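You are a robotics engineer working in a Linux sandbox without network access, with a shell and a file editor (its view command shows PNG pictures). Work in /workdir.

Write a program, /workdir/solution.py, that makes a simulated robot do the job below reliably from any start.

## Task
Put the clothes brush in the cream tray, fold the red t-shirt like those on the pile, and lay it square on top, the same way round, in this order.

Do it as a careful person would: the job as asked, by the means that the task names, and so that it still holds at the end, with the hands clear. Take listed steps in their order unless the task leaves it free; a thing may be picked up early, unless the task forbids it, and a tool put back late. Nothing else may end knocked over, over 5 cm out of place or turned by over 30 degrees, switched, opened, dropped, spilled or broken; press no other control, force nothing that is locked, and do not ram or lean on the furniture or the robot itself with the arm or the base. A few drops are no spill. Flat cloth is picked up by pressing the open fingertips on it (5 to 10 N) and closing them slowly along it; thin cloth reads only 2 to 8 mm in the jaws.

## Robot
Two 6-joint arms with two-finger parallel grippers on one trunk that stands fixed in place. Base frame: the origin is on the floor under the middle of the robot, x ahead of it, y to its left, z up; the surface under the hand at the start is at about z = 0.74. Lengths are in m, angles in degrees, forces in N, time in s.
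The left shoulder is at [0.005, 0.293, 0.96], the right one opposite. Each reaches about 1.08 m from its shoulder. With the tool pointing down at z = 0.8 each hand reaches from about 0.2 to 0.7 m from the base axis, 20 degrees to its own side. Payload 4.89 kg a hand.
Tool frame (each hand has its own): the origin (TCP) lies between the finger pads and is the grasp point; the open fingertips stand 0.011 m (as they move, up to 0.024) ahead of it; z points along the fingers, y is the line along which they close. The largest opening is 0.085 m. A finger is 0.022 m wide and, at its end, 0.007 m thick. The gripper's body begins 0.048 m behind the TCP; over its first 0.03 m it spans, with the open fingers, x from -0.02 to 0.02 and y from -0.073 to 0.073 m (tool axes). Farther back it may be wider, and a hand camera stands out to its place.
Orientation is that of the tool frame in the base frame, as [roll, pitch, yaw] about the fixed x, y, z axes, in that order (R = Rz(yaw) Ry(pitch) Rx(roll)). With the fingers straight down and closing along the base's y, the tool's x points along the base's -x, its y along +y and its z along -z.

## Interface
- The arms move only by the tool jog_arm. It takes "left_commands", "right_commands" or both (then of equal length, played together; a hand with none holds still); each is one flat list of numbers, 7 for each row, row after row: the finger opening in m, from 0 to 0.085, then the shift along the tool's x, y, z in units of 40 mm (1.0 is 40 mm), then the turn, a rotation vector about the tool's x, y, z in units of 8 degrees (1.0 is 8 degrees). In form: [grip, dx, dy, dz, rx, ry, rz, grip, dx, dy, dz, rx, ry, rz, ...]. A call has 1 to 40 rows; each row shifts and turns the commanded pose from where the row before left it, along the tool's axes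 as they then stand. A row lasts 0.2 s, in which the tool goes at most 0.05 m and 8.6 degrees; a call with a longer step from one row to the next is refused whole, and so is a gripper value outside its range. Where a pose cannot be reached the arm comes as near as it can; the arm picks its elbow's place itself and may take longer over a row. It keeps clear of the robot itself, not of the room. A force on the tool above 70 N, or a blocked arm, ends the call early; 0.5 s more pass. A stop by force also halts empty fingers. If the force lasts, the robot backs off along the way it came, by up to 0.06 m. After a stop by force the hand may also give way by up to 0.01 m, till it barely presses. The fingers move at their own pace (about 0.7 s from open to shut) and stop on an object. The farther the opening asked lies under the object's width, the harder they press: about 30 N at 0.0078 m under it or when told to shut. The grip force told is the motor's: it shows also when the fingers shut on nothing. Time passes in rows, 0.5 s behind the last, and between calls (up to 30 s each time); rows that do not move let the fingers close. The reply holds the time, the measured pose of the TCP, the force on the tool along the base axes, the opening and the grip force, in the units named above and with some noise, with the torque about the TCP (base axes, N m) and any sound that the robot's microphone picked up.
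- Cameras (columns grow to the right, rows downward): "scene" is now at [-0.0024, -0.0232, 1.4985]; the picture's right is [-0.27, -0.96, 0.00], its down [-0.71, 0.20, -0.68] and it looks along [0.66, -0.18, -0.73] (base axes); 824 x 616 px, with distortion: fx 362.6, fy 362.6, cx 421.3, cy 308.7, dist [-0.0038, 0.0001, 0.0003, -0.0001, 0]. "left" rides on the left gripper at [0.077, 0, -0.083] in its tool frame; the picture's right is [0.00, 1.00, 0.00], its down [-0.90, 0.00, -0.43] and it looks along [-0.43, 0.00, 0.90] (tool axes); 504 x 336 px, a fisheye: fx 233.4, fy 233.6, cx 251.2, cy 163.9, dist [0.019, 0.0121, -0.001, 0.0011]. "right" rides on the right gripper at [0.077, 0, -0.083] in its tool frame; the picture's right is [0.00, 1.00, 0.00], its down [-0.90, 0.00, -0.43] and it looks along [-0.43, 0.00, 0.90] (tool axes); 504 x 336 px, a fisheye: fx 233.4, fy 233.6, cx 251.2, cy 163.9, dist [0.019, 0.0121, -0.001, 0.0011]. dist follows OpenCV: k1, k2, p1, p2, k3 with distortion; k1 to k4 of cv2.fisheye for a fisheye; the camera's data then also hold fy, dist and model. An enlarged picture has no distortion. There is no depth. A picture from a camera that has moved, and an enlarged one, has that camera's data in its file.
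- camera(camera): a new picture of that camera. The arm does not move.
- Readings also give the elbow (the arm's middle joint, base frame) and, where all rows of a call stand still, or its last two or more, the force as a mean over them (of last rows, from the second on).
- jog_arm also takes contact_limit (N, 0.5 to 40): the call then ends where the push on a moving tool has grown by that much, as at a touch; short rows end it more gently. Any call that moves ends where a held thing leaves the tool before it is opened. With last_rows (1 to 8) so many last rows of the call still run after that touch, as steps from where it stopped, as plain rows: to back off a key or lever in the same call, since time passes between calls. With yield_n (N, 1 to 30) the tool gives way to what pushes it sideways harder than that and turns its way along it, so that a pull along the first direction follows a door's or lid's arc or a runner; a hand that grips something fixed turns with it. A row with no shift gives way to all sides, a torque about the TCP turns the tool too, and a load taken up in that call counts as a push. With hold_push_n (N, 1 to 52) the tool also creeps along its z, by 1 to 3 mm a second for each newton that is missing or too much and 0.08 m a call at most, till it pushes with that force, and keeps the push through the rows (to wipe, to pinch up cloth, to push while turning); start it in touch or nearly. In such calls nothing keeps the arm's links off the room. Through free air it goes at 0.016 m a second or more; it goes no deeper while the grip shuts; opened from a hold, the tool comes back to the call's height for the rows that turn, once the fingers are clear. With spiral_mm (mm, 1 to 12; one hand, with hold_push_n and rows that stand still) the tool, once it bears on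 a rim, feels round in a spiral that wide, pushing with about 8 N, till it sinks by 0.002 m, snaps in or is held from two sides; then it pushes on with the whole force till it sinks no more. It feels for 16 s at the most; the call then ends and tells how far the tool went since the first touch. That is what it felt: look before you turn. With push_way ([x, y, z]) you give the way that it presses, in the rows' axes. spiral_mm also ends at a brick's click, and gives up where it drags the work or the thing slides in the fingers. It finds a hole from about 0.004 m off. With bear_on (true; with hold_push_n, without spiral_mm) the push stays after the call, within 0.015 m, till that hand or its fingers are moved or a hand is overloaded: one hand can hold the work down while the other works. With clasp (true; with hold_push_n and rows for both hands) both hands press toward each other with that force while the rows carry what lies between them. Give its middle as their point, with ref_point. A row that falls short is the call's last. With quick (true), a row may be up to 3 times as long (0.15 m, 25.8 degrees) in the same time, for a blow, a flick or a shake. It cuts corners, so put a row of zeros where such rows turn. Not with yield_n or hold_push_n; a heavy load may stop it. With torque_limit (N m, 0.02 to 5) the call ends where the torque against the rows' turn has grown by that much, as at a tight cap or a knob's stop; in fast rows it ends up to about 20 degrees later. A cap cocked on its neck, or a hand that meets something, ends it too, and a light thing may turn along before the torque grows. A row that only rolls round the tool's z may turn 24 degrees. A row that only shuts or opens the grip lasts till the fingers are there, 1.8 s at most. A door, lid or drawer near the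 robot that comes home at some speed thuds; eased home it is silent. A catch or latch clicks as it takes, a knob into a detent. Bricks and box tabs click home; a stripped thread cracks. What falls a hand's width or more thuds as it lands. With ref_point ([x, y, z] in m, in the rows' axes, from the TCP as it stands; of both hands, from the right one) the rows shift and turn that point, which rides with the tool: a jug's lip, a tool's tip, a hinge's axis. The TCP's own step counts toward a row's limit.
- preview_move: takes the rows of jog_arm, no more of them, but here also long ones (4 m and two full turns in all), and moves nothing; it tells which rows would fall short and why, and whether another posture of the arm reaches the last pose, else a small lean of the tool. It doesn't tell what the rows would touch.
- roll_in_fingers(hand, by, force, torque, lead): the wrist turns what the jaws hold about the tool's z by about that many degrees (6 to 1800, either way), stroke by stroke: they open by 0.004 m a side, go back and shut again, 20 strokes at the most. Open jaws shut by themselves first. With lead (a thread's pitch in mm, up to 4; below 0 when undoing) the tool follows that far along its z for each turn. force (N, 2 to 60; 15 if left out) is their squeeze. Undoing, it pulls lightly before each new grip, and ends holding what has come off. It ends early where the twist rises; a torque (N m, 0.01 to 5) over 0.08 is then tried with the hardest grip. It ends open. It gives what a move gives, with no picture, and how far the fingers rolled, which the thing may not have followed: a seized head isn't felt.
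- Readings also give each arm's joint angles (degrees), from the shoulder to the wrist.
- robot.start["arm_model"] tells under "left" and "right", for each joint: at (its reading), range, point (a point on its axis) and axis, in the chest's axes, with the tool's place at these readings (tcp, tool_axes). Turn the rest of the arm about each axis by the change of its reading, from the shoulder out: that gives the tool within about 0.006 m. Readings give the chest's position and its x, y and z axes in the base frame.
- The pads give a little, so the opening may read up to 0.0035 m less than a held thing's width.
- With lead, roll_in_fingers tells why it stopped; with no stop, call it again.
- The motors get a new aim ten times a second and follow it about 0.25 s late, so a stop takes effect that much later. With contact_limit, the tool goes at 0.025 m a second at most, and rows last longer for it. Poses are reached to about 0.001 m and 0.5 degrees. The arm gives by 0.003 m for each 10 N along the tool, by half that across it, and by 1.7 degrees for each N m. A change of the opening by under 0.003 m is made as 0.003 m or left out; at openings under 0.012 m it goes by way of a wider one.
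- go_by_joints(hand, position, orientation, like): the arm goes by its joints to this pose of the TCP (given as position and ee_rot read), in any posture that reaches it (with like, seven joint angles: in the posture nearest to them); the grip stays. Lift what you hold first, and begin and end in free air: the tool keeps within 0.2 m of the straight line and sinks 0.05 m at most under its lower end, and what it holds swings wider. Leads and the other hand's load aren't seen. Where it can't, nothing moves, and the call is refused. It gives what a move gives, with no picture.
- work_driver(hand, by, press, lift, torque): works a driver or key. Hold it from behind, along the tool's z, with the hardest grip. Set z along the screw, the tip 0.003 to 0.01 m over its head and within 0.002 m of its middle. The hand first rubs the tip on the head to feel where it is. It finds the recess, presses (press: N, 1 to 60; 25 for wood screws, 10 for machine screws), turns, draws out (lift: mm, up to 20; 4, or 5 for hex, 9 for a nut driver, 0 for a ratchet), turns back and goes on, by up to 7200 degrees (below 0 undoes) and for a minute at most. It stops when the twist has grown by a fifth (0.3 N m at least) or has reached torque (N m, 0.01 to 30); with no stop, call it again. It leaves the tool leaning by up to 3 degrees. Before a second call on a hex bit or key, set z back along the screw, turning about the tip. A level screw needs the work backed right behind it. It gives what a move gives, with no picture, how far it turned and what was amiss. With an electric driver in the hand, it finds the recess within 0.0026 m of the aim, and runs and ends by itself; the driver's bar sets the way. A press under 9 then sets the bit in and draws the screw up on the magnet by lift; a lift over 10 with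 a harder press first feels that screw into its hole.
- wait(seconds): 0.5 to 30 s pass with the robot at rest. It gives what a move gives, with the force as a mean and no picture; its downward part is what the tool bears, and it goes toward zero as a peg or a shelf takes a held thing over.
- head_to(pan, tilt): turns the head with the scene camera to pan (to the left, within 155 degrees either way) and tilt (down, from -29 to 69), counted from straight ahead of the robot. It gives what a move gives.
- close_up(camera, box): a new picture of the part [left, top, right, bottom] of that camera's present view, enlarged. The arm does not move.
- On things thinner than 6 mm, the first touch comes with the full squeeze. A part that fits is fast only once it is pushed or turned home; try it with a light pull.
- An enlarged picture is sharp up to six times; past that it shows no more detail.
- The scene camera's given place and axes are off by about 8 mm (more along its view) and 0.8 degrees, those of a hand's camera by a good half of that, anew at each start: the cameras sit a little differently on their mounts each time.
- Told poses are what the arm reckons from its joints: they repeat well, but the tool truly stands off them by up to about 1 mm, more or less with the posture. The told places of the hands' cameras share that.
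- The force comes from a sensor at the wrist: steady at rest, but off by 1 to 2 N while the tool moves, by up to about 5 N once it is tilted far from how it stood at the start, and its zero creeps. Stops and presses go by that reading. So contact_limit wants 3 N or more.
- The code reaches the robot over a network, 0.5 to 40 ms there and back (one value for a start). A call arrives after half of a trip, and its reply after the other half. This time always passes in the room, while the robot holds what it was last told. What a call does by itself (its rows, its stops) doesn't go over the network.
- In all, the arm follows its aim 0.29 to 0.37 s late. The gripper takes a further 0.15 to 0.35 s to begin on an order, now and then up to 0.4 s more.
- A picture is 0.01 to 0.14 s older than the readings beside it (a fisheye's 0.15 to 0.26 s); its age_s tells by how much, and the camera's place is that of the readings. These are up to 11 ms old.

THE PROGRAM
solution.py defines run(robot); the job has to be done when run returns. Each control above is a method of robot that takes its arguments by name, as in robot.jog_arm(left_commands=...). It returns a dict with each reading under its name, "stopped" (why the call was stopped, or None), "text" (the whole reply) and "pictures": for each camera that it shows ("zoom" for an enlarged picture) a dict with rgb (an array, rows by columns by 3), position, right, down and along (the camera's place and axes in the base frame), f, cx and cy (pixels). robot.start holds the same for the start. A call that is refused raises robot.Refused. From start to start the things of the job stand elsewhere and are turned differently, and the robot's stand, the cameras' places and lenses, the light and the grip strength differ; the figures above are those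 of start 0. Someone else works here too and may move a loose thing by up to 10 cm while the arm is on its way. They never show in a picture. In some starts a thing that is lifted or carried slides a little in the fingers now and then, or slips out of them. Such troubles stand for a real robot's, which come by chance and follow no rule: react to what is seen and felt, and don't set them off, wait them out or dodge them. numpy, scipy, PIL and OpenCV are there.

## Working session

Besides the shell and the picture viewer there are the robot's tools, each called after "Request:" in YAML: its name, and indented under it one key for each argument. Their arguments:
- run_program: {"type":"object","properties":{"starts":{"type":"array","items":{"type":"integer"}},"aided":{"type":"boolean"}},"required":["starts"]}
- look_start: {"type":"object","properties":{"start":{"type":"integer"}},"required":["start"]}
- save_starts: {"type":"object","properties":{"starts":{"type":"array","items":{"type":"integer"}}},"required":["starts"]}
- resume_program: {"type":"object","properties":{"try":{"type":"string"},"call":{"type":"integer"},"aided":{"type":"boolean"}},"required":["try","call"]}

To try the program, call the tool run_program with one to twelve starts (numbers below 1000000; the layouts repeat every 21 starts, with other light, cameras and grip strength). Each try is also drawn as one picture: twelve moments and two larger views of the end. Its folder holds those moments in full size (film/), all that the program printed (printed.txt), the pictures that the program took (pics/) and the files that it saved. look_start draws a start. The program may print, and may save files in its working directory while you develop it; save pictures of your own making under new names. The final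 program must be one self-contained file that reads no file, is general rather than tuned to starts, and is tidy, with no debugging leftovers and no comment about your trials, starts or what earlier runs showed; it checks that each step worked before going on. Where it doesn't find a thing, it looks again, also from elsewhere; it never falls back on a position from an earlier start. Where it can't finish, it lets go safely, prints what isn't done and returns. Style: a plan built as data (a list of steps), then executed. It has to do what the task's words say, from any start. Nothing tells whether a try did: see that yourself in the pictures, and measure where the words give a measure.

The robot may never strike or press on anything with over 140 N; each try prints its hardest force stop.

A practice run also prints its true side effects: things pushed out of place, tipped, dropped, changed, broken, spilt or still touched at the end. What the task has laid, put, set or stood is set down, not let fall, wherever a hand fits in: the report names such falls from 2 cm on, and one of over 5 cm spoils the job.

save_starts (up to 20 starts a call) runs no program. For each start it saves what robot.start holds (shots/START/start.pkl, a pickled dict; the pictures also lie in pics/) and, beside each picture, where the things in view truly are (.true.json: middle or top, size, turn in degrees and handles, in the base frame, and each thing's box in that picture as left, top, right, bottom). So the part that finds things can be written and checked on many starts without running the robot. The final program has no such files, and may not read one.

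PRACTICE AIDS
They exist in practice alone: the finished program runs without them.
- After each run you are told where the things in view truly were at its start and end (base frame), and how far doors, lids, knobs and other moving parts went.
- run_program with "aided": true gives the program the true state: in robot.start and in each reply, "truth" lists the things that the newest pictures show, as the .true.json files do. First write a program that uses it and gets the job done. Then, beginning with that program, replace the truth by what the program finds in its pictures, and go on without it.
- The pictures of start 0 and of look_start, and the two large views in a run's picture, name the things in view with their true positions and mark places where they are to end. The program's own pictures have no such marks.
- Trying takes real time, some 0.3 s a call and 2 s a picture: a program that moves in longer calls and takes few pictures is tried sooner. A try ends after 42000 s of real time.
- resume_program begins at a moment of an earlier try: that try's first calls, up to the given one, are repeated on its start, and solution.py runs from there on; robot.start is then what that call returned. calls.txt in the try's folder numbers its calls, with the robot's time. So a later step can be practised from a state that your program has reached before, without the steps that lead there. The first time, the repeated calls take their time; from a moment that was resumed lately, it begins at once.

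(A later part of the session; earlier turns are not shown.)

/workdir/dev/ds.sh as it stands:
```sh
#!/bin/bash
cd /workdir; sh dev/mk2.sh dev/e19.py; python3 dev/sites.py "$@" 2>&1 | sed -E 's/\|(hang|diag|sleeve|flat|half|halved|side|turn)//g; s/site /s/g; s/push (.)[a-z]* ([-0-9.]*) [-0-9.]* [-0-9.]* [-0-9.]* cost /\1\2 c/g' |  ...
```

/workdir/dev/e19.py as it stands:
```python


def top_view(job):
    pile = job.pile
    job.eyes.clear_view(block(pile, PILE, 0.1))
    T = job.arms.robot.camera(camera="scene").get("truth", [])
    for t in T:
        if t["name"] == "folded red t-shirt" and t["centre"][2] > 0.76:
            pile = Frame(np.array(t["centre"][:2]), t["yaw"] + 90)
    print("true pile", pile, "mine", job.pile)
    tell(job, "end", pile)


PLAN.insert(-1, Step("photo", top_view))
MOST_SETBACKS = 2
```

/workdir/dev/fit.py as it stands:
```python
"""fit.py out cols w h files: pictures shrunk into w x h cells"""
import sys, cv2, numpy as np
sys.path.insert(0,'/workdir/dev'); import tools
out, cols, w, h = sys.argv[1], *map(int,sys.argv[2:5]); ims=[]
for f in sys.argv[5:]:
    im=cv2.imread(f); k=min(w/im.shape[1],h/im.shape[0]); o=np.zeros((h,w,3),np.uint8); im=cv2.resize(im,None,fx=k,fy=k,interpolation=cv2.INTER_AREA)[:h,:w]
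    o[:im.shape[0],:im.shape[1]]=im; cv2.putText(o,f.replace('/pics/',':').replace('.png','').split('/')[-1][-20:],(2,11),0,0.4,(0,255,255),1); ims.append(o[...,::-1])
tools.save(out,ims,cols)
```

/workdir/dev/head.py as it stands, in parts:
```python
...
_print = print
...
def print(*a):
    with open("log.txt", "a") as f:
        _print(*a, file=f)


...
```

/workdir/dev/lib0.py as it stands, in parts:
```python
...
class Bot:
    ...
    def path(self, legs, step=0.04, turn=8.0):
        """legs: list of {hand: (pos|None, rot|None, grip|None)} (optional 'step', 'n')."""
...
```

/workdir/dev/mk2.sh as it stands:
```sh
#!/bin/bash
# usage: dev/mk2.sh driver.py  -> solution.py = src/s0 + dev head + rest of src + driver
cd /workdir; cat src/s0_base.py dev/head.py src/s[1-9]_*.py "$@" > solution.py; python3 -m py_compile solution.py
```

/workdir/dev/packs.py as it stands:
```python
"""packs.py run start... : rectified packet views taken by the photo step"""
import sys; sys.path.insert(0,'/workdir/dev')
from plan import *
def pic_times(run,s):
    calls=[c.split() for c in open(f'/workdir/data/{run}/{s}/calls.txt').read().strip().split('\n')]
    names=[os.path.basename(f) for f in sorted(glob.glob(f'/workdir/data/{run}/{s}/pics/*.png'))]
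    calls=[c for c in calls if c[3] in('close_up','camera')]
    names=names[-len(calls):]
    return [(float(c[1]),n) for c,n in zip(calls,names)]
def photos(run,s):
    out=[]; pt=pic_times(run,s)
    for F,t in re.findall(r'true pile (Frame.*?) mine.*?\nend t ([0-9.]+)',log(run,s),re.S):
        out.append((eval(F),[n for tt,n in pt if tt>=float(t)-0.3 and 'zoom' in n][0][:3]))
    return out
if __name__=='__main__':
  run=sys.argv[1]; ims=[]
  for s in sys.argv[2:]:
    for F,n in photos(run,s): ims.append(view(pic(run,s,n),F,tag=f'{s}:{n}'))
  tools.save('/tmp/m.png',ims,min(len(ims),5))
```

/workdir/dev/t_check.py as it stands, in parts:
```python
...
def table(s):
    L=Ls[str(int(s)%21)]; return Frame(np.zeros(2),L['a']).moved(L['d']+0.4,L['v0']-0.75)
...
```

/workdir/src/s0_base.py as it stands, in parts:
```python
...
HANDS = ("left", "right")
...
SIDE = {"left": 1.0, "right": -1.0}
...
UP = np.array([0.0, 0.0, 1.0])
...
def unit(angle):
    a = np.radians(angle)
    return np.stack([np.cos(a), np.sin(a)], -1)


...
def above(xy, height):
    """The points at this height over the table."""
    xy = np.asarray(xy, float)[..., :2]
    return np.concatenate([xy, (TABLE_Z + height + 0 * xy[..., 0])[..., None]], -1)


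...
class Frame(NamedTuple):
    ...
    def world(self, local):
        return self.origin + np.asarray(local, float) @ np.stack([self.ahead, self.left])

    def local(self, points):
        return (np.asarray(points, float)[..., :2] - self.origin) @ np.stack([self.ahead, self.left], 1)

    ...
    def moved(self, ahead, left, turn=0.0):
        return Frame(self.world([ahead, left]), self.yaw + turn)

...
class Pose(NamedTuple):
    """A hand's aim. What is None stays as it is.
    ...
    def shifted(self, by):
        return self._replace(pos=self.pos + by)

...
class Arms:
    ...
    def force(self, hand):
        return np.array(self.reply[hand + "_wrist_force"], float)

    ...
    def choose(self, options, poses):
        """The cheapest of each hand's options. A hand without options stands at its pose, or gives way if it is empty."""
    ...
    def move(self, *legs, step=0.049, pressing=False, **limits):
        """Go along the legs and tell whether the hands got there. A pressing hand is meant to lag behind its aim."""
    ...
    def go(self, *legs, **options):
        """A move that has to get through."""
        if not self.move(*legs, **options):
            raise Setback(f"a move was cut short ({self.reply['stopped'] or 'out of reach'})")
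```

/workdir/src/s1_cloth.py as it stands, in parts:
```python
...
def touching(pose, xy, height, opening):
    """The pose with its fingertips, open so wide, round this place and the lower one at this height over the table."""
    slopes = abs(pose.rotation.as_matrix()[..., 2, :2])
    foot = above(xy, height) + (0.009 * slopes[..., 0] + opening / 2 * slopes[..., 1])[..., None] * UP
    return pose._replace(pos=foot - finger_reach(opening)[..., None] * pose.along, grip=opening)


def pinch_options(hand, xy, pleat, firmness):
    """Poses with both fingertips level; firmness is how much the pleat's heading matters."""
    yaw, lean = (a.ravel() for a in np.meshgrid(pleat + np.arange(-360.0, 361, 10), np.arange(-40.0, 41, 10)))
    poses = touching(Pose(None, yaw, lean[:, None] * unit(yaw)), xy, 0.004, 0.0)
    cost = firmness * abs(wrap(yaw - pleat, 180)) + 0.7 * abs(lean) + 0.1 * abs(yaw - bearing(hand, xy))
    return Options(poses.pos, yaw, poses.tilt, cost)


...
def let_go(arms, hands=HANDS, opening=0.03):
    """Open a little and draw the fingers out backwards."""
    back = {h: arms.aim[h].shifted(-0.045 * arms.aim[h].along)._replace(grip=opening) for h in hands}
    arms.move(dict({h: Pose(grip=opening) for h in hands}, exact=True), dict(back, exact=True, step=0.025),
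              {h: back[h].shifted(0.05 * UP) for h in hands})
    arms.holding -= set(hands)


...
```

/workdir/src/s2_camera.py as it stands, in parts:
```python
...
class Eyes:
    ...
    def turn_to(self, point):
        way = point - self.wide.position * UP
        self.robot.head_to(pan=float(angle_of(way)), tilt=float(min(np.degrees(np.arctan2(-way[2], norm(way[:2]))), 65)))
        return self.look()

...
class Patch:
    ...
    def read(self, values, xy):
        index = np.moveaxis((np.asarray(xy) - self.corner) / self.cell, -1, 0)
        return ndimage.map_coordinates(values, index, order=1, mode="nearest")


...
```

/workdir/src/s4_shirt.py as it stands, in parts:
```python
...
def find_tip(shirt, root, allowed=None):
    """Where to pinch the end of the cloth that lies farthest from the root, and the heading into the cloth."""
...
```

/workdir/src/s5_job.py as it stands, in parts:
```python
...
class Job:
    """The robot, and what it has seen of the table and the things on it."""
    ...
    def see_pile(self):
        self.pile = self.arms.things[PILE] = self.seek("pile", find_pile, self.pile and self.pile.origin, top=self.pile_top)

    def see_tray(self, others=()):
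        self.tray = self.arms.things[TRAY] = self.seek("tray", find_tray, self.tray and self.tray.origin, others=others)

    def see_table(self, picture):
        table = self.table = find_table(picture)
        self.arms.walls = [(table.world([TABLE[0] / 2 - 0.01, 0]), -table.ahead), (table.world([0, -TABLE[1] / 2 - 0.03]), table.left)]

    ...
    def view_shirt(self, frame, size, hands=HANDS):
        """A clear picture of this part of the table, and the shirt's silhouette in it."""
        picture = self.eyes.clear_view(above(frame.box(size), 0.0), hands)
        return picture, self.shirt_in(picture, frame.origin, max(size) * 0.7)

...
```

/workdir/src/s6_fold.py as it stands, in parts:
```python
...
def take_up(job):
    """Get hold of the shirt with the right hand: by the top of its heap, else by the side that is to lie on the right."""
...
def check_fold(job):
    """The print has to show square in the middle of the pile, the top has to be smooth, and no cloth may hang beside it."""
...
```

```bash
cd /workdir && python3 - <<'E'
import glob,re,collections
st=collections.defaultdict(list)
for f in sorted(glob.glob('data/03[345]/*/log.txt')):
    step=None
    L=open(f).read().split('\n')
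    for i,l in enumerate(L):
        if l.startswith('=='): step=l.split()[1]
        if l.startswith('pinch'):
            d=eval(l[6:l.rindex('}')+1])
            lf=[x for x in L[i+1:i+3] if 'lifted' in x]
            if not lf: continue
            e=eval(lf[0].split('lifted')[1])
            for h,v in d.items():
                st[step].append(e[h][1])
                if e[h][1]<18: print(f[5:11],step,h,v,e[h],'STOP' if 'STOPPED' in L[i-1] else '')
for k,v in st.items(): print(k,len(v),sum(x<18 for x in v))
E
```

```text
033/42 open_out right (81, 0, 'z 0.0033', 8.7, 0.0048, 7.5) (0.0044, 5.8) 
033/42 lay_flat left (-67, 30, 'z -0.0005', 5.5, 0.004, 10.2) (0.0035, 9.3) 
033/42 fold_in_half left (-87, 0, 'z -0.0013', 6.8, 0.004, 7.0) (0.004, 6.4) 
033/43 open_out left (-9, 0, 'z 0.0000', 6.5, 0.0046, 10.2) (0.0046, 10.0) 
033/43 open_out right (60, 0, 'z 0.0000', 5.3, 0.0028, 5.5) (0.0028, 4.6) 
033/43 lay_flat right (-9, 0, 'z -0.0005', 7.0, 0.0046, 9.8) (0.0038, 8.4) 
033/43 fold_in_half right (86, 0, 'z -0.0013', 6.7, 0.0038, 13.0) (0.0035, 12.3) 
033/43 lay_flat left (21, 0, 'z -0.0005', 7.5, 0.0046, 9.1) (0.0046, 8.8) 
033/43 lay_flat right (8, 40, 'z -0.0005', 6.1, 0.0035, 9.9) (0.0032, 9.3) 
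033/50 open_out left (-13, 0, 'z -0.0009', 5.9, 0.0043, 11.4) (0.004, 11.4) 
033/50 open_out right (38, 0, 'z 0.0000', 6.3, 0.0036, 11.1) (0.0036, 11.6) 
033/50 lay_flat left (-71, 20, 'z -0.0005', 8.0, 0.0073, 11.6) (0.0063, 8.0) 
033/50 fold_in_half left (-90, 0, 'z -0.0013', 7.9, 0.005, 5.6) (0.0043, 5.2) 
033/52 open_out right (82, 0, 'z 0.0011', 6.6, 0.0068, 15.2) (0.0065, 15.0) 
033/52 lay_flat left (21, 30, 'z -0.0014', 6.0, 0.0053, 6.2) (0.0053, 5.7) 
033/52 fold_onto_pile left (-1, 30, 'z 0.0027', 8.5, 0.0057, 16.4) (0.0053, 15.2) 
033/52 fold_onto_pile right (-1, 30, 'z 0.0010', 6.5, 0.008, 8.9) (0.0072, 7.1) 
033/52 open_out right (-4, 10, 'z 0.0407', 6.6, 0.0068, 6.9) (0.0061, 4.8) 
033/52 open_out left (-70, 0, 'z -0.0010', 6.5, 0.0065, 5.4) (0.0061, 5.2) 
033/52 open_out right (50, 0, 'z 0.0018', 7.9, 0.008, 18.5) (0.0076, 17.3) 
033/52 lay_flat right (-3, 40, 'z -0.0019', 5.6, 0.0, 18.0) (0.0, 17.7) 
033/52 lay_flat right (-13, 40, 'z -0.0005', 6.0, 0.0046, 1.8) (0.0, 17.7) 
033/52 lay_flat right (-13, 40, 'z -0.0005', 9.3, 0.0046, 7.2) (0.0023, 2.8) 
033/53 open_out left (-9, 0, 'z 0.0000', 7.7, 0.0036, 12.7) (0.0036, 13.2) 
033/53 open_out right (38, 0, 'z 0.0000', 6.2, 0.0044, 13.3) (0.004, 11.1) 
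033/53 lay_flat left (-48, 30, 'z -0.0005', 7.6, 0.004, 12.9) (0.004, 12.6) 
033/53 fold_in_half left (-94, 0, 'z -0.0013', 7.2, 0.004, 12.4) (0.0036, 13.0) 
033/53 fold_in_half right (86, 0, 'z -0.0013', 7.0, 0.0036, 15.3) (0.0036, 14.3) 
033/53 fold_onto_pile left (-9, 10, 'z 0.0015', 7.2, 0.0064, 17.8) (0.0064, 17.4) 
033/53 fold_onto_pile right (-9, 20, 'z 0.0015', 5.4, 0.0068, 17.7) (0.0064, 16.2) 
033/56 open_out left (-11, 0, 'z -0.0014', 5.7, 0.004, 9.3) (0.004, 9.6) 
033/56 open_out right (29, 0, 'z 0.0000', 6.7, 0.0044, 9.2) (0.004, 8.2) 
033/56 lay_flat left (-71, 10, 'z -0.0015', 5.8, 0.0048, 6.5) (0.0044, 6.2) 
033/56 lay_flat right (-9, 0, 'z -0.0011', 6.9, 0.0048, 7.2) (0.0044, 6.6) 
033/56 fold_in_half right (90, 0, 'z -0.0013', 6.7, 0.0048, 5.4) (0.0044, 4.0) 
033/56 fold_onto_pile left (-1, 10, 'z 0.0008', 6.9, 0.0068, 11.9) (0.0064, 10.9) 
033/56 fold_onto_pile right (-1, 10, 'z -0.0004', 6.2, 0.0072, 12.1) (0.0072, 11.3) 
033/57 open_out right (82, 0, 'z 0.0000', 7.4, 0.0076, 11.0) (0.0072, 10.4) 
033/57 lay_flat left (46, 40, 'z -0.0005', 6.7, 0.0068, 7.2) (0.0065, 6.8) 
033/57 lay_flat right (-21, 0, 'z -0.0005', 5.8, 0.0049, 5.3) (0.0043, 4.3) 
033/57 open_out right (-40, 0, 'z 0.0000', 6.1, 0.0052, 14.8) (0.0049, 15.1) 
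033/57 lay_flat left (44, 30, 'z -0.0021', 5.6, 0.0049, 4.5) (0.0043, 4.1) 
033/57 fold_onto_pile left (3, 10, 'z 0.0015', 6.4, 0.0076, 17.4) (0.0072, 16.9) 
033/57 fold_onto_pile right (2, 20, 'z 0.0015', 7.5, 0.0072, 7.8) (0.0072, 7.7) 
033/58 open_out left (-30, 0, 'z 0.0000', 6.4, 0.0045, 13.4) (0.0039, 12.9) 
033/58 open_out right (71, 0, 'z 0.0000', 7.1, 0.0039, 6.9) (0.0039, 5.6) 
033/58 lay_flat left (-71, 30, 'z -0.0005', 6.3, 0.0048, 9.6) (0.0048, 9.2) 
033/58 fold_in_half left (-83, 0, 'z -0.0013', 8.3, 0.0039, 9.4) (0.0036, 9.4) 
033/58 fold_in_half right (97, 0, 'z -0.0013', 6.0, 0.0036, 15.3) (0.0036, 14.9) 
033/58 fold_onto_pile right (2, 10, 'z 0.0015', 5.5, 0.0076, 14.2) (0.0073, 13.3) 
033/59 open_out left (-4, 0, 'z 0.0000', 6.4, 0.0038, 12.3) (0.0038, 12.1) 
033/59 lay_flat right (-11, 0, 'z -0.0008', 8.0, 0.0049, 8.6) (0.0046, 7.7) 
033/59 fold_in_half left (83, 0, 'z -0.0013', 6.9, 0.0038, 10.3) (0.0038, 9.8) 
033/59 fold_in_half right (83, 0, 'z -0.0013', 6.0, 0.0046, 9.0) (0.0038, 8.4) 
033/60 open_out right (47, 0, 'z 0.0000', 6.9, 0.0037, 10.1) (0.0037, 9.6) 
033/60 lay_flat left (-74, 10, 'z -0.0005', 7.7, 0.0032, 6.5) (0.0028, 5.1) 
033/60 lay_flat right (-10, 0, 'z -0.0005', 7.0, 0.0053, 7.2) (0.0044, 4.3) 
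033/60 fold_in_half left (-93, 0, 'z -0.0013', 8.5, 0.0039, 8.8) (0.0039, 8.0) 
033/60 fold_in_half right (87, 0, 'z -0.0013', 7.4, 0.0039, 10.4) (0.0039, 10.7) 
033/60 fold_onto_pile left (-2, 30, 'z 0.0015', 9.2, 0.0048, 9.6) (0.0048, 9.0) 
033/60 fold_onto_pile right (-2, 30, 'z 0.0015', 7.3, 0.0064, 17.9) (0.0064, 17.8) 
033/60 open_out right (55, 0, 'z 0.0040', 9.7, 0.0076, 13.8) (0.0071, 12.4) 
033/60 lay_flat right (-8, 40, 'z -0.0017', 5.5, 0.0039, 15.4) (0.0039, 14.4) 
034/45 fold_in_half left (-94, 0, 'z -0.0013', 9.1, 0.004, 9.0) (0.004, 8.5) 
034/45 fold_in_half right (86, 0, 'z -0.0013', 7.3, 0.004, 10.7) (0.004, 9.9) 
034/45 fold_onto_pile left (1, 0, 'z 0.0015', 8.0, 0.0072, 12.5) (0.0068, 12.3) 
034/46 open_out left (-27, 0, 'z 0.0000', 7.4, 0.0044, 9.3) (0.0044, 9.4) 
034/46 open_out right (82, 0, 'z -0.0009', 6.3, 0.0036, 12.7) (0.0036, 12.4) 
034/46 lay_flat left (-58, 30, 'z -0.0007', 6.7, 0.0052, 4.5) (0.0048, 3.4) 
034/46 fold_in_half right (97, 0, 'z -0.0013', 5.6, 0.0044, 8.1) (0.004, 7.8) 
034/47 open_out left (-58, 0, 'z 0.0000', 5.6, 0.0045, 8.3) (0.0045, 8.1) 
034/47 lay_flat right (-11, 10, 'z -0.0010', 6.7, 0.0061, 17.7) (0.0061, 17.4) 
034/47 open_out right (92, 0, 'z -0.0008', 6.4, 0.004, 12.1) (0.0035, 11.4) 
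034/47 lay_flat left (-61, 30, 'z -0.0005', 5.7, 0.0035, 16.3) (0.0035, 16.1) 
034/47 lay_flat right (-10, 0, 'z -0.0005', 7.4, 0.0048, 7.1) (0.0045, 5.1) 
034/47 fold_in_half right (92, 0, 'z -0.0013', 7.2, 0.004, 11.5) (0.004, 10.4) 
034/47 fold_onto_pile right (1, 20, 'z 0.0015', 7.2, 0.0067, 17.5) (0.0064, 15.8) 
034/47 open_out right (44, 0, 'z 0.0000', 5.9, 0.0072, 14.4) (0.0067, 12.6) 
034/47 open_out left (-38, 0, 'z 0.0000', 5.3, 0.004, 9.7) (0.004, 9.5) 
034/48 open_out right (41, 0, 'z 0.0000', 6.0, 0.0048, 7.1) (0.0048, 6.5) 
034/48 fold_in_half right (91, 0, 'z -0.0013', 9.1, 0.0065, 7.3) (0.0053, 3.4) 
034/48 lay_flat left (8, 0, 'z -0.0005', 5.8, 0.0053, 4.1) (0.0053, 3.6) 
034/48 lay_flat right (41, 40, 'z -0.0005', 5.4, 0.0044, 6.8) (0.0044, 6.3) 
034/48 fold_in_half left (-75, 0, 'z -0.0013', 7.4, 0.0048, 6.2) (0.0044, 5.1) 
034/48 open_out right (58, 0, 'z 0.0000', 7.2, 0.0048, 4.8) (0.0044, 4.4) 
034/48 lay_flat left (-63, 30, 'z -0.0005', 8.6, 0.0048, 8.6) (0.0044, 7.4) 
034/48 lay_flat right (-2, 0, 'z -0.0005', 8.1, 0.0056, 5.2) (0.0048, 4.6) 
034/48 fold_onto_pile right (0, 20, 'z 0.0015', 6.8, 0.0068, 13.0) (0.0065, 12.5) 
034/51 open_out left (-8, 0, 'z 0.0000', 6.5, 0.0048, 8.5) (0.0048, 8.3) 
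034/51 lay_flat right (-13, 0, 'z -0.0005', 7.2, 0.0052, 6.4) (0.0048, 5.0) 
034/51 fold_in_half left (-90, 0, 'z -0.0013', 8.2, 0.0043, 9.3) (0.0043, 8.9) 
034/51 fold_onto_pile left (2, 20, 'z 0.0018', 8.5, 0.0069, 15.9) (0.0064, 14.3) 
034/51 fold_onto_pile right (2, 20, 'z 0.0004', 5.7, 0.0069, 14.5) (0.0064, 13.4) 
034/51 open_out right (59, 0, 'z 0.0000', 8.3, 0.0069, 8.5) (0.0052, 4.8) 
034/51 lay_flat left (-78, 10, 'z -0.0005', 6.9, 0.0048, 9.0) (0.0041, 7.1) 
034/51 fold_in_half left (75, 10, 'z -0.0013', 7.7, 0.0048, 5.4) (0.0043, 4.3) 
034/51 fold_in_half right (75, 0, 'z -0.0013', 7.5, 0.0048, 4.7) (0.0043, 3.8) 
034/51 fold_onto_pile left (2, 20, 'z 0.0015', 7.8, 0.0048, 7.2) (0.0048, 6.9) 
034/51 fold_onto_pile right (2, 20, 'z 0.0015', 6.6, 0.0069, 12.8) (0.0064, 11.2) 
034/54 fold_in_half left (-79, 0, 'z -0.0003', 8.9, 0.0038, 7.8) (0.0038, 7.7) 
034/54 fold_in_half right (101, 0, 'z -0.0015', 7.2, 0.0045, 7.4) (0.0038, 7.2) 
034/54 fold_onto_pile left (-4, 0, 'z 0.0015', 9.3, 0.0064, 8.1) (0.0048, 3.3) 
034/54 fold_onto_pile right (16, 30, 'z 0.0015', 5.6, 0.0067, 13.8) (0.0064, 13.6) 
034/55 lay_flat left (-72, 20, 'z -0.0005', 5.3, 0.0032, 5.1) (0.0028, 3.8) 
034/55 lay_flat right (-11, 0, 'z -0.0005', 7.2, 0.0048, 10.1) (0.0044, 9.8) 
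034/55 fold_onto_pile right (2, 20, 'z 0.0015', 5.8, 0.0072, 13.9) (0.0072, 12.2) 
035/63 lay_flat left (-69, 40, 'z -0.0005', 8.7, 0.0036, 8.9) (0.0036, 8.7) 
035/63 fold_in_half left (-89, 0, 'z -0.0013', 6.4, 0.0036, 12.2) (0.0036, 11.9) 
035/63 fold_in_half right (91, 0, 'z -0.0013', 7.4, 0.0039, 13.0) (0.0039, 13.1) 
035/63 open_out right (27, 0, 'z 0.0000', 9.0, 0.0067, 19.2) (0.0064, 17.9) 
035/63 open_out left (-60, 0, 'z 0.0000', 5.4, 0.0048, 9.8) (0.0048, 10.1) 
035/63 lay_flat right (-10, 0, 'z -0.0011', 8.3, 0.0045, 12.0) (0.0045, 11.4) 
035/64 lay_flat left (34, 40, 'z -0.0033', 5.4, 0.0061, 7.0) (0.0061, 6.4) 
035/64 open_out left (-41, 0, 'z 0.0000', 6.4, 0.0047, 6.7) (0.0047, 6.9) 
035/64 open_out right (55, 0, 'z 0.0000', 6.7, 0.0068, 7.1) (0.0061, 5.1) 
035/64 open_out left (-55, 0, 'z 0.0000', 7.3, 0.005, 5.0) (0.005, 3.8) 
035/64 fold_onto_pile left (2, 30, 'z 0.0015', 9.8, 0.0068, 17.9) (0.0065, 17.5) 
035/64 fold_onto_pile right (2, 30, 'z 0.0015', 8.9, 0.0072, 8.4) (0.0068, 7.3) 
035/65 open_out right (79, 0, 'z 0.0011', 7.9, 0.0077, 12.1) (0.0068, 8.6) 
035/65 open_out right (53, 0, 'z -0.0013', 6.1, 0.0047, 5.8) (0.0043, 5.7) 
035/65 lay_flat left (-53, 40, 'z 0.0001', 8.0, 0.0053, 6.3) (0.0053, 5.7) 
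035/65 lay_flat right (-15, 0, 'z -0.0022', 7.2, 0.0053, 5.5) (0.0047, 4.7) 
035/65 fold_in_half right (87, 0, 'z -0.0013', 6.4, 0.004, 11.0) (0.004, 10.4) 
035/65 fold_onto_pile left (7, 10, 'z 0.0018', 7.9, 0.0068, 16.1) (0.0068, 16.8) 
035/65 open_out right (-8, 0, 'z 0.0439', 8.4, 0.0084, 14.6) (0.0077, 13.0) 
035/65 open_out left (-58, 0, 'z -0.0022', 7.6, 0.0047, 17.7) (0.0047, 17.8) 
035/65 open_out right (29, 0, 'z 0.0000', 9.1, 0.0077, 6.7) (0.0059, 3.0) 
035/65 open_out right (48, 0, 'z 0.0000', 5.3, 0.004, 5.9) (0.0037, 6.1) 
035/65 lay_flat left (-53, 40, 'z -0.0005', 8.5, 0.0068, 7.8) (0.0059, 6.8) 
035/65 lay_flat right (-14, 0, 'z -0.0005', 5.5, 0.0043, 8.3) (0.0043, 8.0) 
035/65 fold_in_half right (88, 0, 'z -0.0013', 6.3, 0.0053, 5.2) (0.0047, 3.6) 
035/65 open_out left (-64, 0, 'z 0.0000', 7.6, 0.0047, 8.7) (0.0043, 8.9) 
035/65 lay_flat left (12, 0, 'z -0.0004', 7.3, 0.0056, 5.1) (0.0053, 4.5) 
035/65 fold_in_half right (90, 0, 'z -0.0013', 6.1, 0.0047, 5.1) (0.0043, 5.0) 
035/66 open_out left (-31, 0, 'z -0.0008', 7.0, 0.0042, 11.8) (0.0042, 11.7) 
035/66 open_out right (95, 0, 'z 0.0000', 5.7, 0.0046, 7.5) (0.0042, 7.6) 
035/66 lay_flat left (-75, 30, 'z -0.0005', 6.3, 0.0046, 9.6) (0.0046, 9.1) 
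035/66 fold_in_half left (-86, 0, 'z -0.0013', 7.1, 0.0046, 4.5) (0.0046, 4.4) 
035/66 fold_in_half right (94, 0, 'z -0.0013', 8.0, 0.0046, 8.0) (0.0042, 6.9) 
035/66 fold_onto_pile right (-2, 0, 'z 0.0007', 6.4, 0.0072, 16.4) (0.0068, 14.0) 
035/68 open_out left (-11, 0, 'z 0.0000', 7.2, 0.0047, 9.8) (0.0047, 9.5) 
035/68 open_out right (61, 0, 'z 0.0000', 5.8, 0.0032, 4.1) (0.0032, 4.2) 
035/68 lay_flat left (-52, 30, 'z -0.0005', 9.7, 0.0045, 5.5) (0.0045, 5.1) 
035/68 fold_in_half left (-90, 0, 'z -0.0013', 7.3, 0.0047, 7.9) (0.0045, 6.4) 
035/68 fold_in_half right (90, 0, 'z -0.0013', 5.6, 0.0047, 3.7) (0.0045, 3.2) 
035/68 lay_flat left (12, 0, 'z -0.0005', 6.4, 0.0047, 4.6) (0.0045, 3.8) 
035/68 fold_in_half left (-91, 0, 'z -0.0015', 7.5, 0.0047, 8.7) (0.0045, 7.8) 
035/68 fold_in_half right (89, 0, 'z -0.0002', 8.7, 0.0055, 7.6) (0.0053, 6.7) 
035/68 fold_onto_pile left (-2, 0, 'z 0.0015', 9.7, 0.0067, 15.0) (0.0065, 13.5) 
035/69 open_out left (-29, 0, 'z -0.0009', 6.4, 0.0047, 4.4) (0.0047, 5.1) 
035/69 open_out right (55, 0, 'z -0.0008', 6.7, 0.0036, 4.3) (0.0032, 3.2) 
035/69 lay_flat left (-60, 30, 'z -0.0014', 6.4, 0.004, 7.3) (0.0036, 7.8) 
035/71 open_out right (87, 0, 'z -0.0008', 6.7, 0.0053, 8.4) (0.004, 3.9) 
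035/71 lay_flat left (-73, 0, 'z -0.0005', 5.6, 0.0053, 9.1) (0.0043, 7.3) 
035/71 fold_in_half left (-89, 0, 'z -0.0013', 6.9, 0.0043, 6.1) (0.0043, 5.2) 
035/71 fold_in_half right (91, 0, 'z -0.0013', 8.2, 0.004, 10.9) (0.004, 11.0) 
035/71 fold_onto_pile left (0, 10, 'z 0.0015', 6.4, 0.0065, 12.7) (0.0065, 11.9) 
035/71 fold_onto_pile right (0, 20, 'z 0.0015', 7.1, 0.0065, 16.6) (0.0065, 16.3) 
035/71 open_out right (61, 0, 'z 0.0000', 7.0, 0.0065, 13.4) (0.006, 13.7) 
035/71 lay_flat left (-78, 0, 'z -0.0005', 6.1, 0.0048, 7.4) (0.0043, 6.4) 
035/71 fold_in_half left (-90, 0, 'z -0.0013', 6.2, 0.0043, 9.8) (0.004, 9.1) 
035/71 fold_in_half right (90, 0, 'z -0.0013', 6.3, 0.0048, 6.2) (0.0043, 4.0) 
035/75 open_out left (-54, 0, 'z 0.0000', 6.6, 0.0043, 10.6) (0.0043, 11.5) 
035/75 open_out right (80, 0, 'z 0.0000', 8.9, 0.0036, 11.6) (0.0032, 10.7) 
035/75 lay_flat left (29, 20, 'z -0.0024', 6.8, 0.0032, 7.7) (0.0032, 7.9) 
035/75 lay_flat right (-6, 10, 'z -0.0026', 5.4, 0.0043, 11.3) (0.0043, 11.0) 
035/75 fold_in_half left (-80, 0, 'z -0.0013', 8.3, 0.004, 6.9) (0.004, 6.8) 
035/75 fold_in_half right (100, 0, 'z -0.0013', 7.5, 0.004, 13.8) (0.0036, 13.5) 
035/75 fold_onto_pile right (15, 30, 'z 0.0015', 5.8, 0.004, 12.2) (0.004, 11.4) 
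035/75 fold_in_half right (77, 0, 'z -0.0014', 8.1, 0.004, 7.1) (0.004, 7.2) 
035/82 open_out left (-56, 0, 'z 0.0000', 7.2, 0.0047, 11.5) (0.0044, 10.0) 
035/82 open_out right (45, 0, 'z 0.0000', 6.9, 0.004, 8.7) (0.004, 8.4) 
035/82 open_out right (56, 0, 'z -0.0008', 6.2, 0.004, 11.3) (0.004, 10.4) 
035/82 lay_flat right (-12, 0, 'z -0.0005', 5.6, 0.004, 12.8) (0.004, 12.0) 
035/82 fold_in_half left (-90, 0, 'z -0.0004', 9.1, 0.0047, 10.0) (0.0044, 8.3) 
035/82 fold_onto_pile right (-1, 10, 'z 0.0007', 6.1, 0.0068, 13.8) (0.0065, 13.1) 
open_out 124 55
lay_flat 87 49
fold_in_half 72 42
fold_onto_pile 60 30
```

```bash
cd /workdir
cat data/035/63/printed.txt | cut -c1-150 | head -5; ls data/035/63/pics | sed -n '1,3p'; cat dev/at.py | head -40; sed -n '/== fold_in_half/,/== top_view/p' data/035/63/log.txt | head -36 | grep -v "box\|   print\|site" | cut -c1-210
```

```text
SETBACK check_fold the shirt does not lie square on the pile
SETBACK lay_flat a move was cut short (out of reach)
SETBACK push_pile_back the pile does not slide to its place
SETBACK push_pile_back the pile does not slide to its place
SETBACK push_pile_back the pile does not slide to its place
000_left.json
000_left.png
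000_right.json
"""at.py run cols w h start:tag[:nth] ... : montage of the zoom picture taken at the time of the log line that begins with tag"""
import sys; sys.path.insert(0,'/workdir/dev')
from packs import *
import subprocess
run=sys.argv[1]; files=[]
for a in sys.argv[5:]:
    s,tag,*n=a.split(':')
    ts=[float(t) for t in re.findall(r'^'+tag+r'.*? t ([0-9.]+)',log(run,s),re.M)]
    for t in ([ts[int(n[0])]] if n else ts):
        c=[(abs(tt-t),-k,nm) for k,(tt,nm) in enumerate(pic_times(run,s)) if 'zoom' in nm and tt>=t-0.5]
        files.append(f'/workdir/data/{run}/{s}/pics/'+min(c)[2])
print(*[f.split('/')[4]+':'+f.split('/')[-1][:3] for f in files])
subprocess.run(['python3','/workdir/dev/fit.py','/tmp/m.png',*sys.argv[2:5],*files])
== fold_in_half 176.0
pinch {'left': (-89, 0, 'z -0.0013', 6.4, 0.0036, 12.2), 'right': (91, 0, 'z -0.0013', 7.4, 0.0039, 13.0)} 183.8
   lifted {'left': (0.0036, 11.9), 'right': (0.0039, 13.1)}
taut 0.461 T 2.9 189.1
half hold w 0.461 T 2.9 t 189.1 real 1830 | l [0.934, 0.022, 1.158] y-89 t[56.0, -0.0] F[1.8, -1.9, 0.3] o0.0036 g11.3 | r [0.953, -0.439, 1.167] y91 t[32.0, 0.0] F[-1.2, 3.8, -2.1] o0.0036 g13.5
     truth [[0.936, -0.013, 0.835], [0.955, -0.436, 0.847], [1.01, -0.46, 0.915], [0.932, 0.092, 0.936], [0.971, -0.192, 0.82]] 0.1 1.161 
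== check_halved 196.9
   squared Frame(origin=array([ 0.509, -0.217]), yaw=1.25) edge [ 0.006  0.005  0.001 -0.001  0.    -0.002 -0.001  0.     0.001  0.004] sides [[0.245, 0.243, 0.242], [0.249, 0.241, 0.242]]
print 630 [[0.1059222096062832, 0.1625247683259829, 0.18448463095894405], [-0.06281647255182526, 0.0051713602060073135, 0.07652027851962943]]
length 0.372 [ 0.001 -0.001  0.    -0.008  0.003 -0.003 -0.004 -0.006 -0.005  0.
  0.002  0.002  0.003]
halved t 200.6 real 1972 | l [0.51, 0.161, 1.019] y-30 t[0.0, -0.0] F[-0.6, -0.4, -0.6] o0.0297 g0.0 | r [0.415, -0.482, 1.02] y-10 t[-0.0, -0.0] F[0.8, 0.1, 0.2] o0.0297 g0.0
     truth [[0.293, 0.17, 0.007], [0.289, -0.24, 0.002], [0.254, -0.276, 0.024], [0.168, 0.279, 0.001], [0.359, 0.009, 0.002]] 0.51 0.784 [[0.274, 0.253], [0.009, 0.238], [0.014, -0.254], [0.246, -0.3]]
== check_brush 200.6
== draw_pile_near 202.2
push right 0.398 -0.037 0.0 5.0 cost 29
== fold_onto_pile 220.4
   follow [-0.002  0.065 -1.632] 0.0066
pinch {'left': (0, 0, 'z 0.0015', 7.3, 0.0059, 23.7), 'right': (0, 0, 'z 0.0015', 6.5, 0.0048, 39.4)} 228.1
   lifted {'left': (0.0053, 38.7), 'right': (0.0048, 38.9)}
taut 0.266 T 3.5 232.1
side hold w 0.266 T 2.9 t 236.3 real 2488 | l [0.443, 0.051, 1.29] y9 t[-0.0, -0.0] F[1.2, 0.5, -1.1] o0.0053 g38.9 | r [0.698, 0.078, 1.285] y9 t[8.0, 40.0] F[-4.3, -2.7, 0.8] o0.0045 g38.7
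     truth [[0.138, 0.397, 0.484], [0.071, 0.449, 0.155], [0.035, 0.396, 0.083], [0.037, 0.437, 0.336], [0.174, 0.379, 0.43]] 0.09 1.292 [[0.18, 0.381], [-0.162, 0.43], [-0.171, 0.335], [0.186, 0.359]]
turn t 241.3 real 2619 | l [0.529, -0.503, 1.074] y9 t[21.0, -61.0] F[3.6, 2.4, 2.5] o0.0053 g38.5 | r [0.794, -0.471, 1.084] y8 t[4.0, -29.0] F[-0.9, 1.1, -2.5] o0.0045 g38.6
     truth [[0.137, -0.196, 0.272], [0.058, -0.059, 0.052], [0.016, -0.004, 0.042], [0.037, -0.18, 0.12], [0.171, -0.222, 0.224]] 0.17 1.082 [[-0.005, 0.013], [-0.204, -0.145], [-0.154, -0.228], [0.187, -0.232]
== top_view 248.3
== fold_in_half 489.1
pinch {'left': (-82, 40, 'z -0.0013', 6.2, 0.0036, 38.7), 'right': (78, 0, 'z -0.0013', 8.0, 0.0039, 38.9)} 496.4
   lifted {'left': (0.0036, 39.0), 'right': (0.0039, 38.3)}
```

```bash
cd /workdir && python3 - <<'E'
import sys; sys.path.insert(0,'dev')
from packs import *
import subprocess
fs=[]
for s,ts in ((63,[200.6,221,536,605]),(64,[]),):
    pt=pic_times('035',s)
    print([(t,n[:3]) for t,n in pt if 'zoom' in n and (195<t<252 or 505<t<620)])
E
grep -h "follow" data/03[345]/*/log.txt | tr -s ' \n' ' '; grep -n "^push\|== fold_onto" data/035/63/log.txt | head -8
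```

```text
[(200.6, '141'), (202.2, '144'), (204.8, '146'), (220.4, '152'), (220.5, '153'), (251.1, '168'), (251.2, '171'), (514.2, '304'), (515.8, '307'), (518.4, '309'), (534.0, '314'), (534.1, '315'), (565.2, '331'), (565.2, '334'), (587.3, '348'), (588.9, '352'), (605.1, '357'), (617.2, '361')]
[(201.0, '143'), (206.0, '149'), (206.2, '150'), (230.5, '164')]
 follow [-0.011 0.035 -3.571] 0.0020 follow [ 0. -0. -0.] 0.0007 follow [ 0. -0. 0.] 0.0007 follow [ 0. -0. -0.] 0.0008 follow [ -0.026 0.059 -12.842] 0.0024 follow [ 0. -0. 0.] 0.0011 follow [-0. -0. 0.] 0.0008 follow [-0.003 0.022 -1.267] 0.0015 follow [-0. -0. 0.] 0.0008 follow [ 0.008 -0.026 5.775] 0.0013 follow [0.003 0.008 0.747] 0.0011 follow [0.004 0.006 0.475] 0.0024 follow [-0. -0. 0.] 0.0008 follow [ 0. -0. 0.] 0.0020 follow [-0. -0. 0.] 0.0007 follow [-0. -0. 0.] 0.0009 follow [ 0. -0. 0.] 0.0037 follow [ 0. -0. 0.] 0.0011 follow [-0.002 0.065 -1.632] 0.0066 follow [-0.032 0.095 -8.667] 0.0026 follow [ 0.004 -0.03 2.986] 0.0023 follow [-0. -0. 0.] 0.0007 follow [ 0. -0. 0.] 0.0008 follow [ 0. -0. 0.] 0.0027 follow [-0. -0. 0.] 0.0008 follow [ 0. -0. 0.] 0.0009 follow [ 0. -0. 0.] 0.0008 follow [ 0. -0. 0.] 0.0008 follow [-0.006 0.015 -2.428] 0.0016 follow [-0. -0. 0.] 0.0005 81:push right 0.398 -0.037 0.0 5.0 cost 29
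84:== fold_onto_pile 220.4
105:push right -0.405 0.037 0.0 30.0 cost 3
108:push right 0.030 0.023 0.0 15.0 cost 18
194:push right 0.388 -0.019 0.0 10.0 cost 23
197:== fold_onto_pile 534.0
222:push right -0.404 0.006 0.0 30.0 cost 3
225:push right 0.026 0.015 0.0 10.0 cost 27
```

```bash
cd /workdir && P=data/035/63/pics; python3 dev/fit.py /tmp/m.png 3 480 300 $P/141_zoom.png $P/152_zoom.png $P/153_zoom.png $P/315_zoom.png $P/357_zoom.png $P/361_zoom.png
```

```text
(no output)
```

View /tmp/m.png

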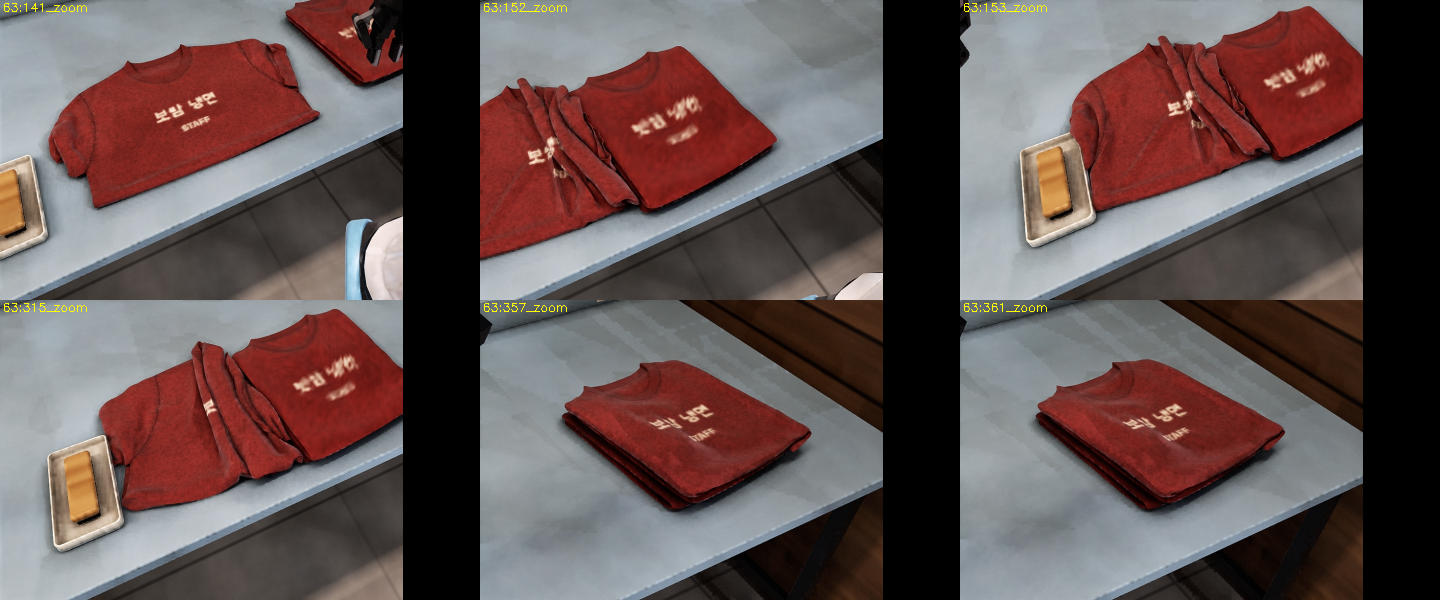

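```bash
cd /workdir && ls runs | tail -2 && sh dev/ds.sh $(seq 0 6) $(seq 8 19) | sed -E 's/\|s[0-9]+//g'
```

```text
035_start75
035_start82
0 t 145 s2|r0.400 c33|ov0.06,0.03|r-0.400 c4 {}
1 t 139 s16|r0.100 c23|ov-0.22,-0.23|r-0.100 c4 {}
2 t 122 s10|ov-0.38,-0.30 {}
3 t 147 r-0.168 c4|r0.288 c19|ov-0.11,-0.10|r-0.120 c4 {}
4 t 140 s12|r0.280 c36|ov-0.10,-0.08|r-0.280 c4 {}
5 t 122 s10|ov-0.40,-0.30 {}
6 t 146 r-0.151 c4|r0.211 c24|ov-0.19,-0.16|r-0.060 c4 {}
8 t 148 r-0.079 c4|r0.199 c14|ov-0.18,-0.18|l-0.120 c4 {}
9 t 136 s10|r0.130 c33|ov-0.31,-0.20|r-0.130 c4 {}
10 t 145 r-0.096 c8|r0.236 c29|ov-0.18,-0.13|r-0.140 c15 {}
11 t 148 r-0.079 c3|r0.329 c103|ov0.04,-0.08|r-0.250 c4 {'arms': 1}
12 t 143 r-0.206 c4|r0.206 c57|ov-0.08,-0.23 {}
13 t 144 r-0.122 c4|r0.232 c23|ov-0.24,-0.14|r-0.110 c4 {}
14 t 138 r-0.199 c4|r0.199 c13|ov-0.30,-0.21 {}
15 t 147 r-0.102 c4|r0.202 c24|ov-0.16,-0.18|l-0.100 c4 {}
16 t 149 r-0.140 c4|r0.320 c26|ov-0.06,-0.06|r-0.180 c4 {}
17 t 139 l-0.129 c4|r0.129 c28|ov-0.21,-0.19 {}
18 t 139 s13|r0.170 c34|ov-0.14,-0.21|l-0.170 c4 {}
19 t 145 r-0.064 c4|r0.134 c18|ov-0.26,-0.25|r-0.070 c4 {}
```

View /tmp/m.png

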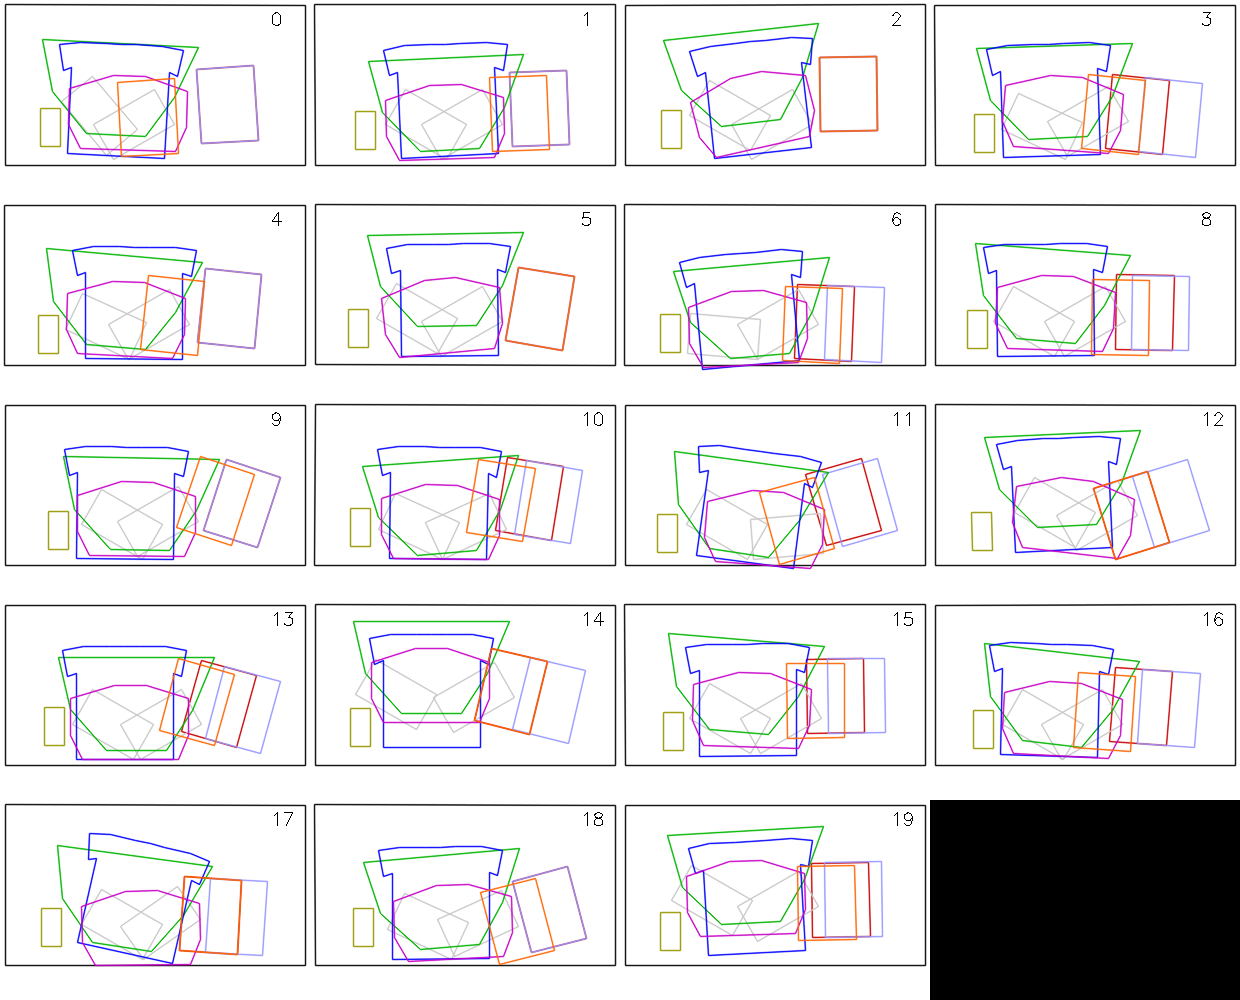

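```bash
cd /workdir && cat > dev/e26.py <<'E'


MOST_SETBACKS = 1


def trial(arms, spots, kind, remedy):
    opening, thickness = 0.05, 0.001
    poses = arms.choose({h: pinch_options(h, *spots[h], 1.0) for h in spots}, arms.aim)
    height = {h: thickness - 0.002 for h in spots}

    def at(rise, gap, sway=0.0, **more):
        return dict({h: touching(poses[h], spots[h][0] + sway * unit(poses[h].yaw), height[h] + rise, gap) for h in spots}, **more)

    def st():
        return " ".join("%.1f/%.0f" % (1000 * arms.opening(h), arms.reply[h + "_grasp_force"]) for h in spots)

    arms.go(at(0.05, opening), at(0.02, opening, exact=True))
    idle = {h: arms.force(h)[2] for h in spots}
    arms.move(at(0.006, opening, exact=True), at(0, opening, exact=True), pressing=True)
    for _ in range(8):
        missing = {h: 7.5 - arms.force(h)[2] + idle[h] for h in spots}
        if max(map(abs, missing.values())) < 2.3:
            break
        for hand in spots:
            height[hand] -= np.clip(0.00033 * missing[hand], -0.004, 0.003)
        arms.move(at(0, opening, exact=True), pressing=True)
    t0 = arms.reply["time"]
    gaps = opening * np.array({"cur": [0.75, 0.5, 0.25, 0, 0, 0, 0], "wait": [0.75, 0.5, 0.25], "slow": [0.75, 0.5, 0.3, 0.16, 0.16, 0.16, 0, 0, 0, 0]}[kind])
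    legs = [at(0.0001 * k, gap, 0.0012 * (1 - k % 2), exact=True) for k, gap in enumerate(gaps)]
    if kind == "wait":
        legs.append(dict({h: Pose(grip=0.0) for h in spots}, exact=True))
    arms.move(*legs, pressing=True)
    out = [kind, st(), "%.1fs" % (arms.reply["time"] - t0)]
    where, gs = remedy
    if where == "air":
        arms.move(dict({h: arms.aim[h].shifted(0.025 * UP) for h in spots}, exact=True))
        out += ["| up", st()]
    if where == "low":
        arms.move(dict({h: arms.aim[h].shifted(0.003 * UP) for h in spots}, exact=True), pressing=True)
    t0 = arms.reply["time"]
    ok = arms.move(*(dict({h: Pose(grip=g) for h in spots}, exact=True) for g in gs), pressing=True)
    out += ["|", where, gs, st(), "%.1fs" % (arms.reply["time"] - t0), ok]
    arms.move(dict({h: arms.aim[h].shifted((0.025 if where != "air" else 0.002) * UP) for h in spots}, exact=True))
    out += ["| up", st()]
    _print(*out)
    arms.move(dict({h: Pose(grip=0.05) for h in spots}, exact=True))


def run(robot):
    job = Job(robot)
    arms = job.arms
    job.see_table(job.eyes.wide)
    job.eyes.turn_to(job.table.at(-0.05, 0.05, 0.1))
    job.see_tray(), job.see_pile()
    take_up(job)
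    mid = job.table.local(job.tray.origin)[1] - 0.4
    arms.move({"left": Pose(above([0.35, 0.75], 0.35))})
    arms.move({"right": Pose(job.table.at(-0.18, mid + 0.25, 0.55))}, {"right": Pose(job.table.at(-0.18, mid - 0.2, 0.06))})
    let_go(arms, ["right"], 0.06)
    shirt = job.view_shirt(job.table.moved(-0.18, mid), (0.5, 0.7))[1]
    spots = {h: find_tip(shirt, job.table.world([-0.18, mid - SIDE[h] * 0.6])) for h in HANDS}
    spots = {h: (xy + 0.01 * unit(a), a) for h, (xy, a) in spots.items()}
    for kind, remedy in [("cur", ("air", [0.0])), ("wait", ("air", [0.001, 0.0])), ("slow", ("air", [0.0035, 0.0])),
                         ("cur", ("low", [0.009, 0.0])), ("wait", ("low", [0.0035, 0.0])), ("cur", ("air", [0.001, 0.0])), ("slow", ("table", [0.009, 0.0]))]:
        trial(arms, spots, kind, remedy)
E
sh dev/mk2.sh dev/e26.py; grep -h "true pile" data/03[45]/*/log.txt | python3 -c "
import sys,re,numpy as np
for l in sys.stdin:
    v=[float(x) for x in re.findall(r'-?\d+\.\d*',l)]
    print('%.0f,%.0f,%.1f'%((v[3]-v[0])*1e3,(v[4]-v[1])*1e3,v[5]-v[2]),end='  ')
"
```

```text
1,3,0.7  1,5,1.0  3,1,0.1  0,0,0.0  -1,1,-1.0  -1,1,-0.1  1,4,0.1  -3,1,0.3  -1,3,0.1  0,4,0.7  0,4,0.7  1,2,0.1  1,2,0.1  -2,4,-1.8  -2,4,-1.6  -2,4,-1.6  0,1,1.1  0,1,1.1  2,3,-3.3  2,3,-3.3  0,0,0.0  0,1,0.1  0,4,-0.3  0,3,-0.4  0,3,-0.4  1,4,0.7  1,3,-0.1  1,3,-0.1  
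```

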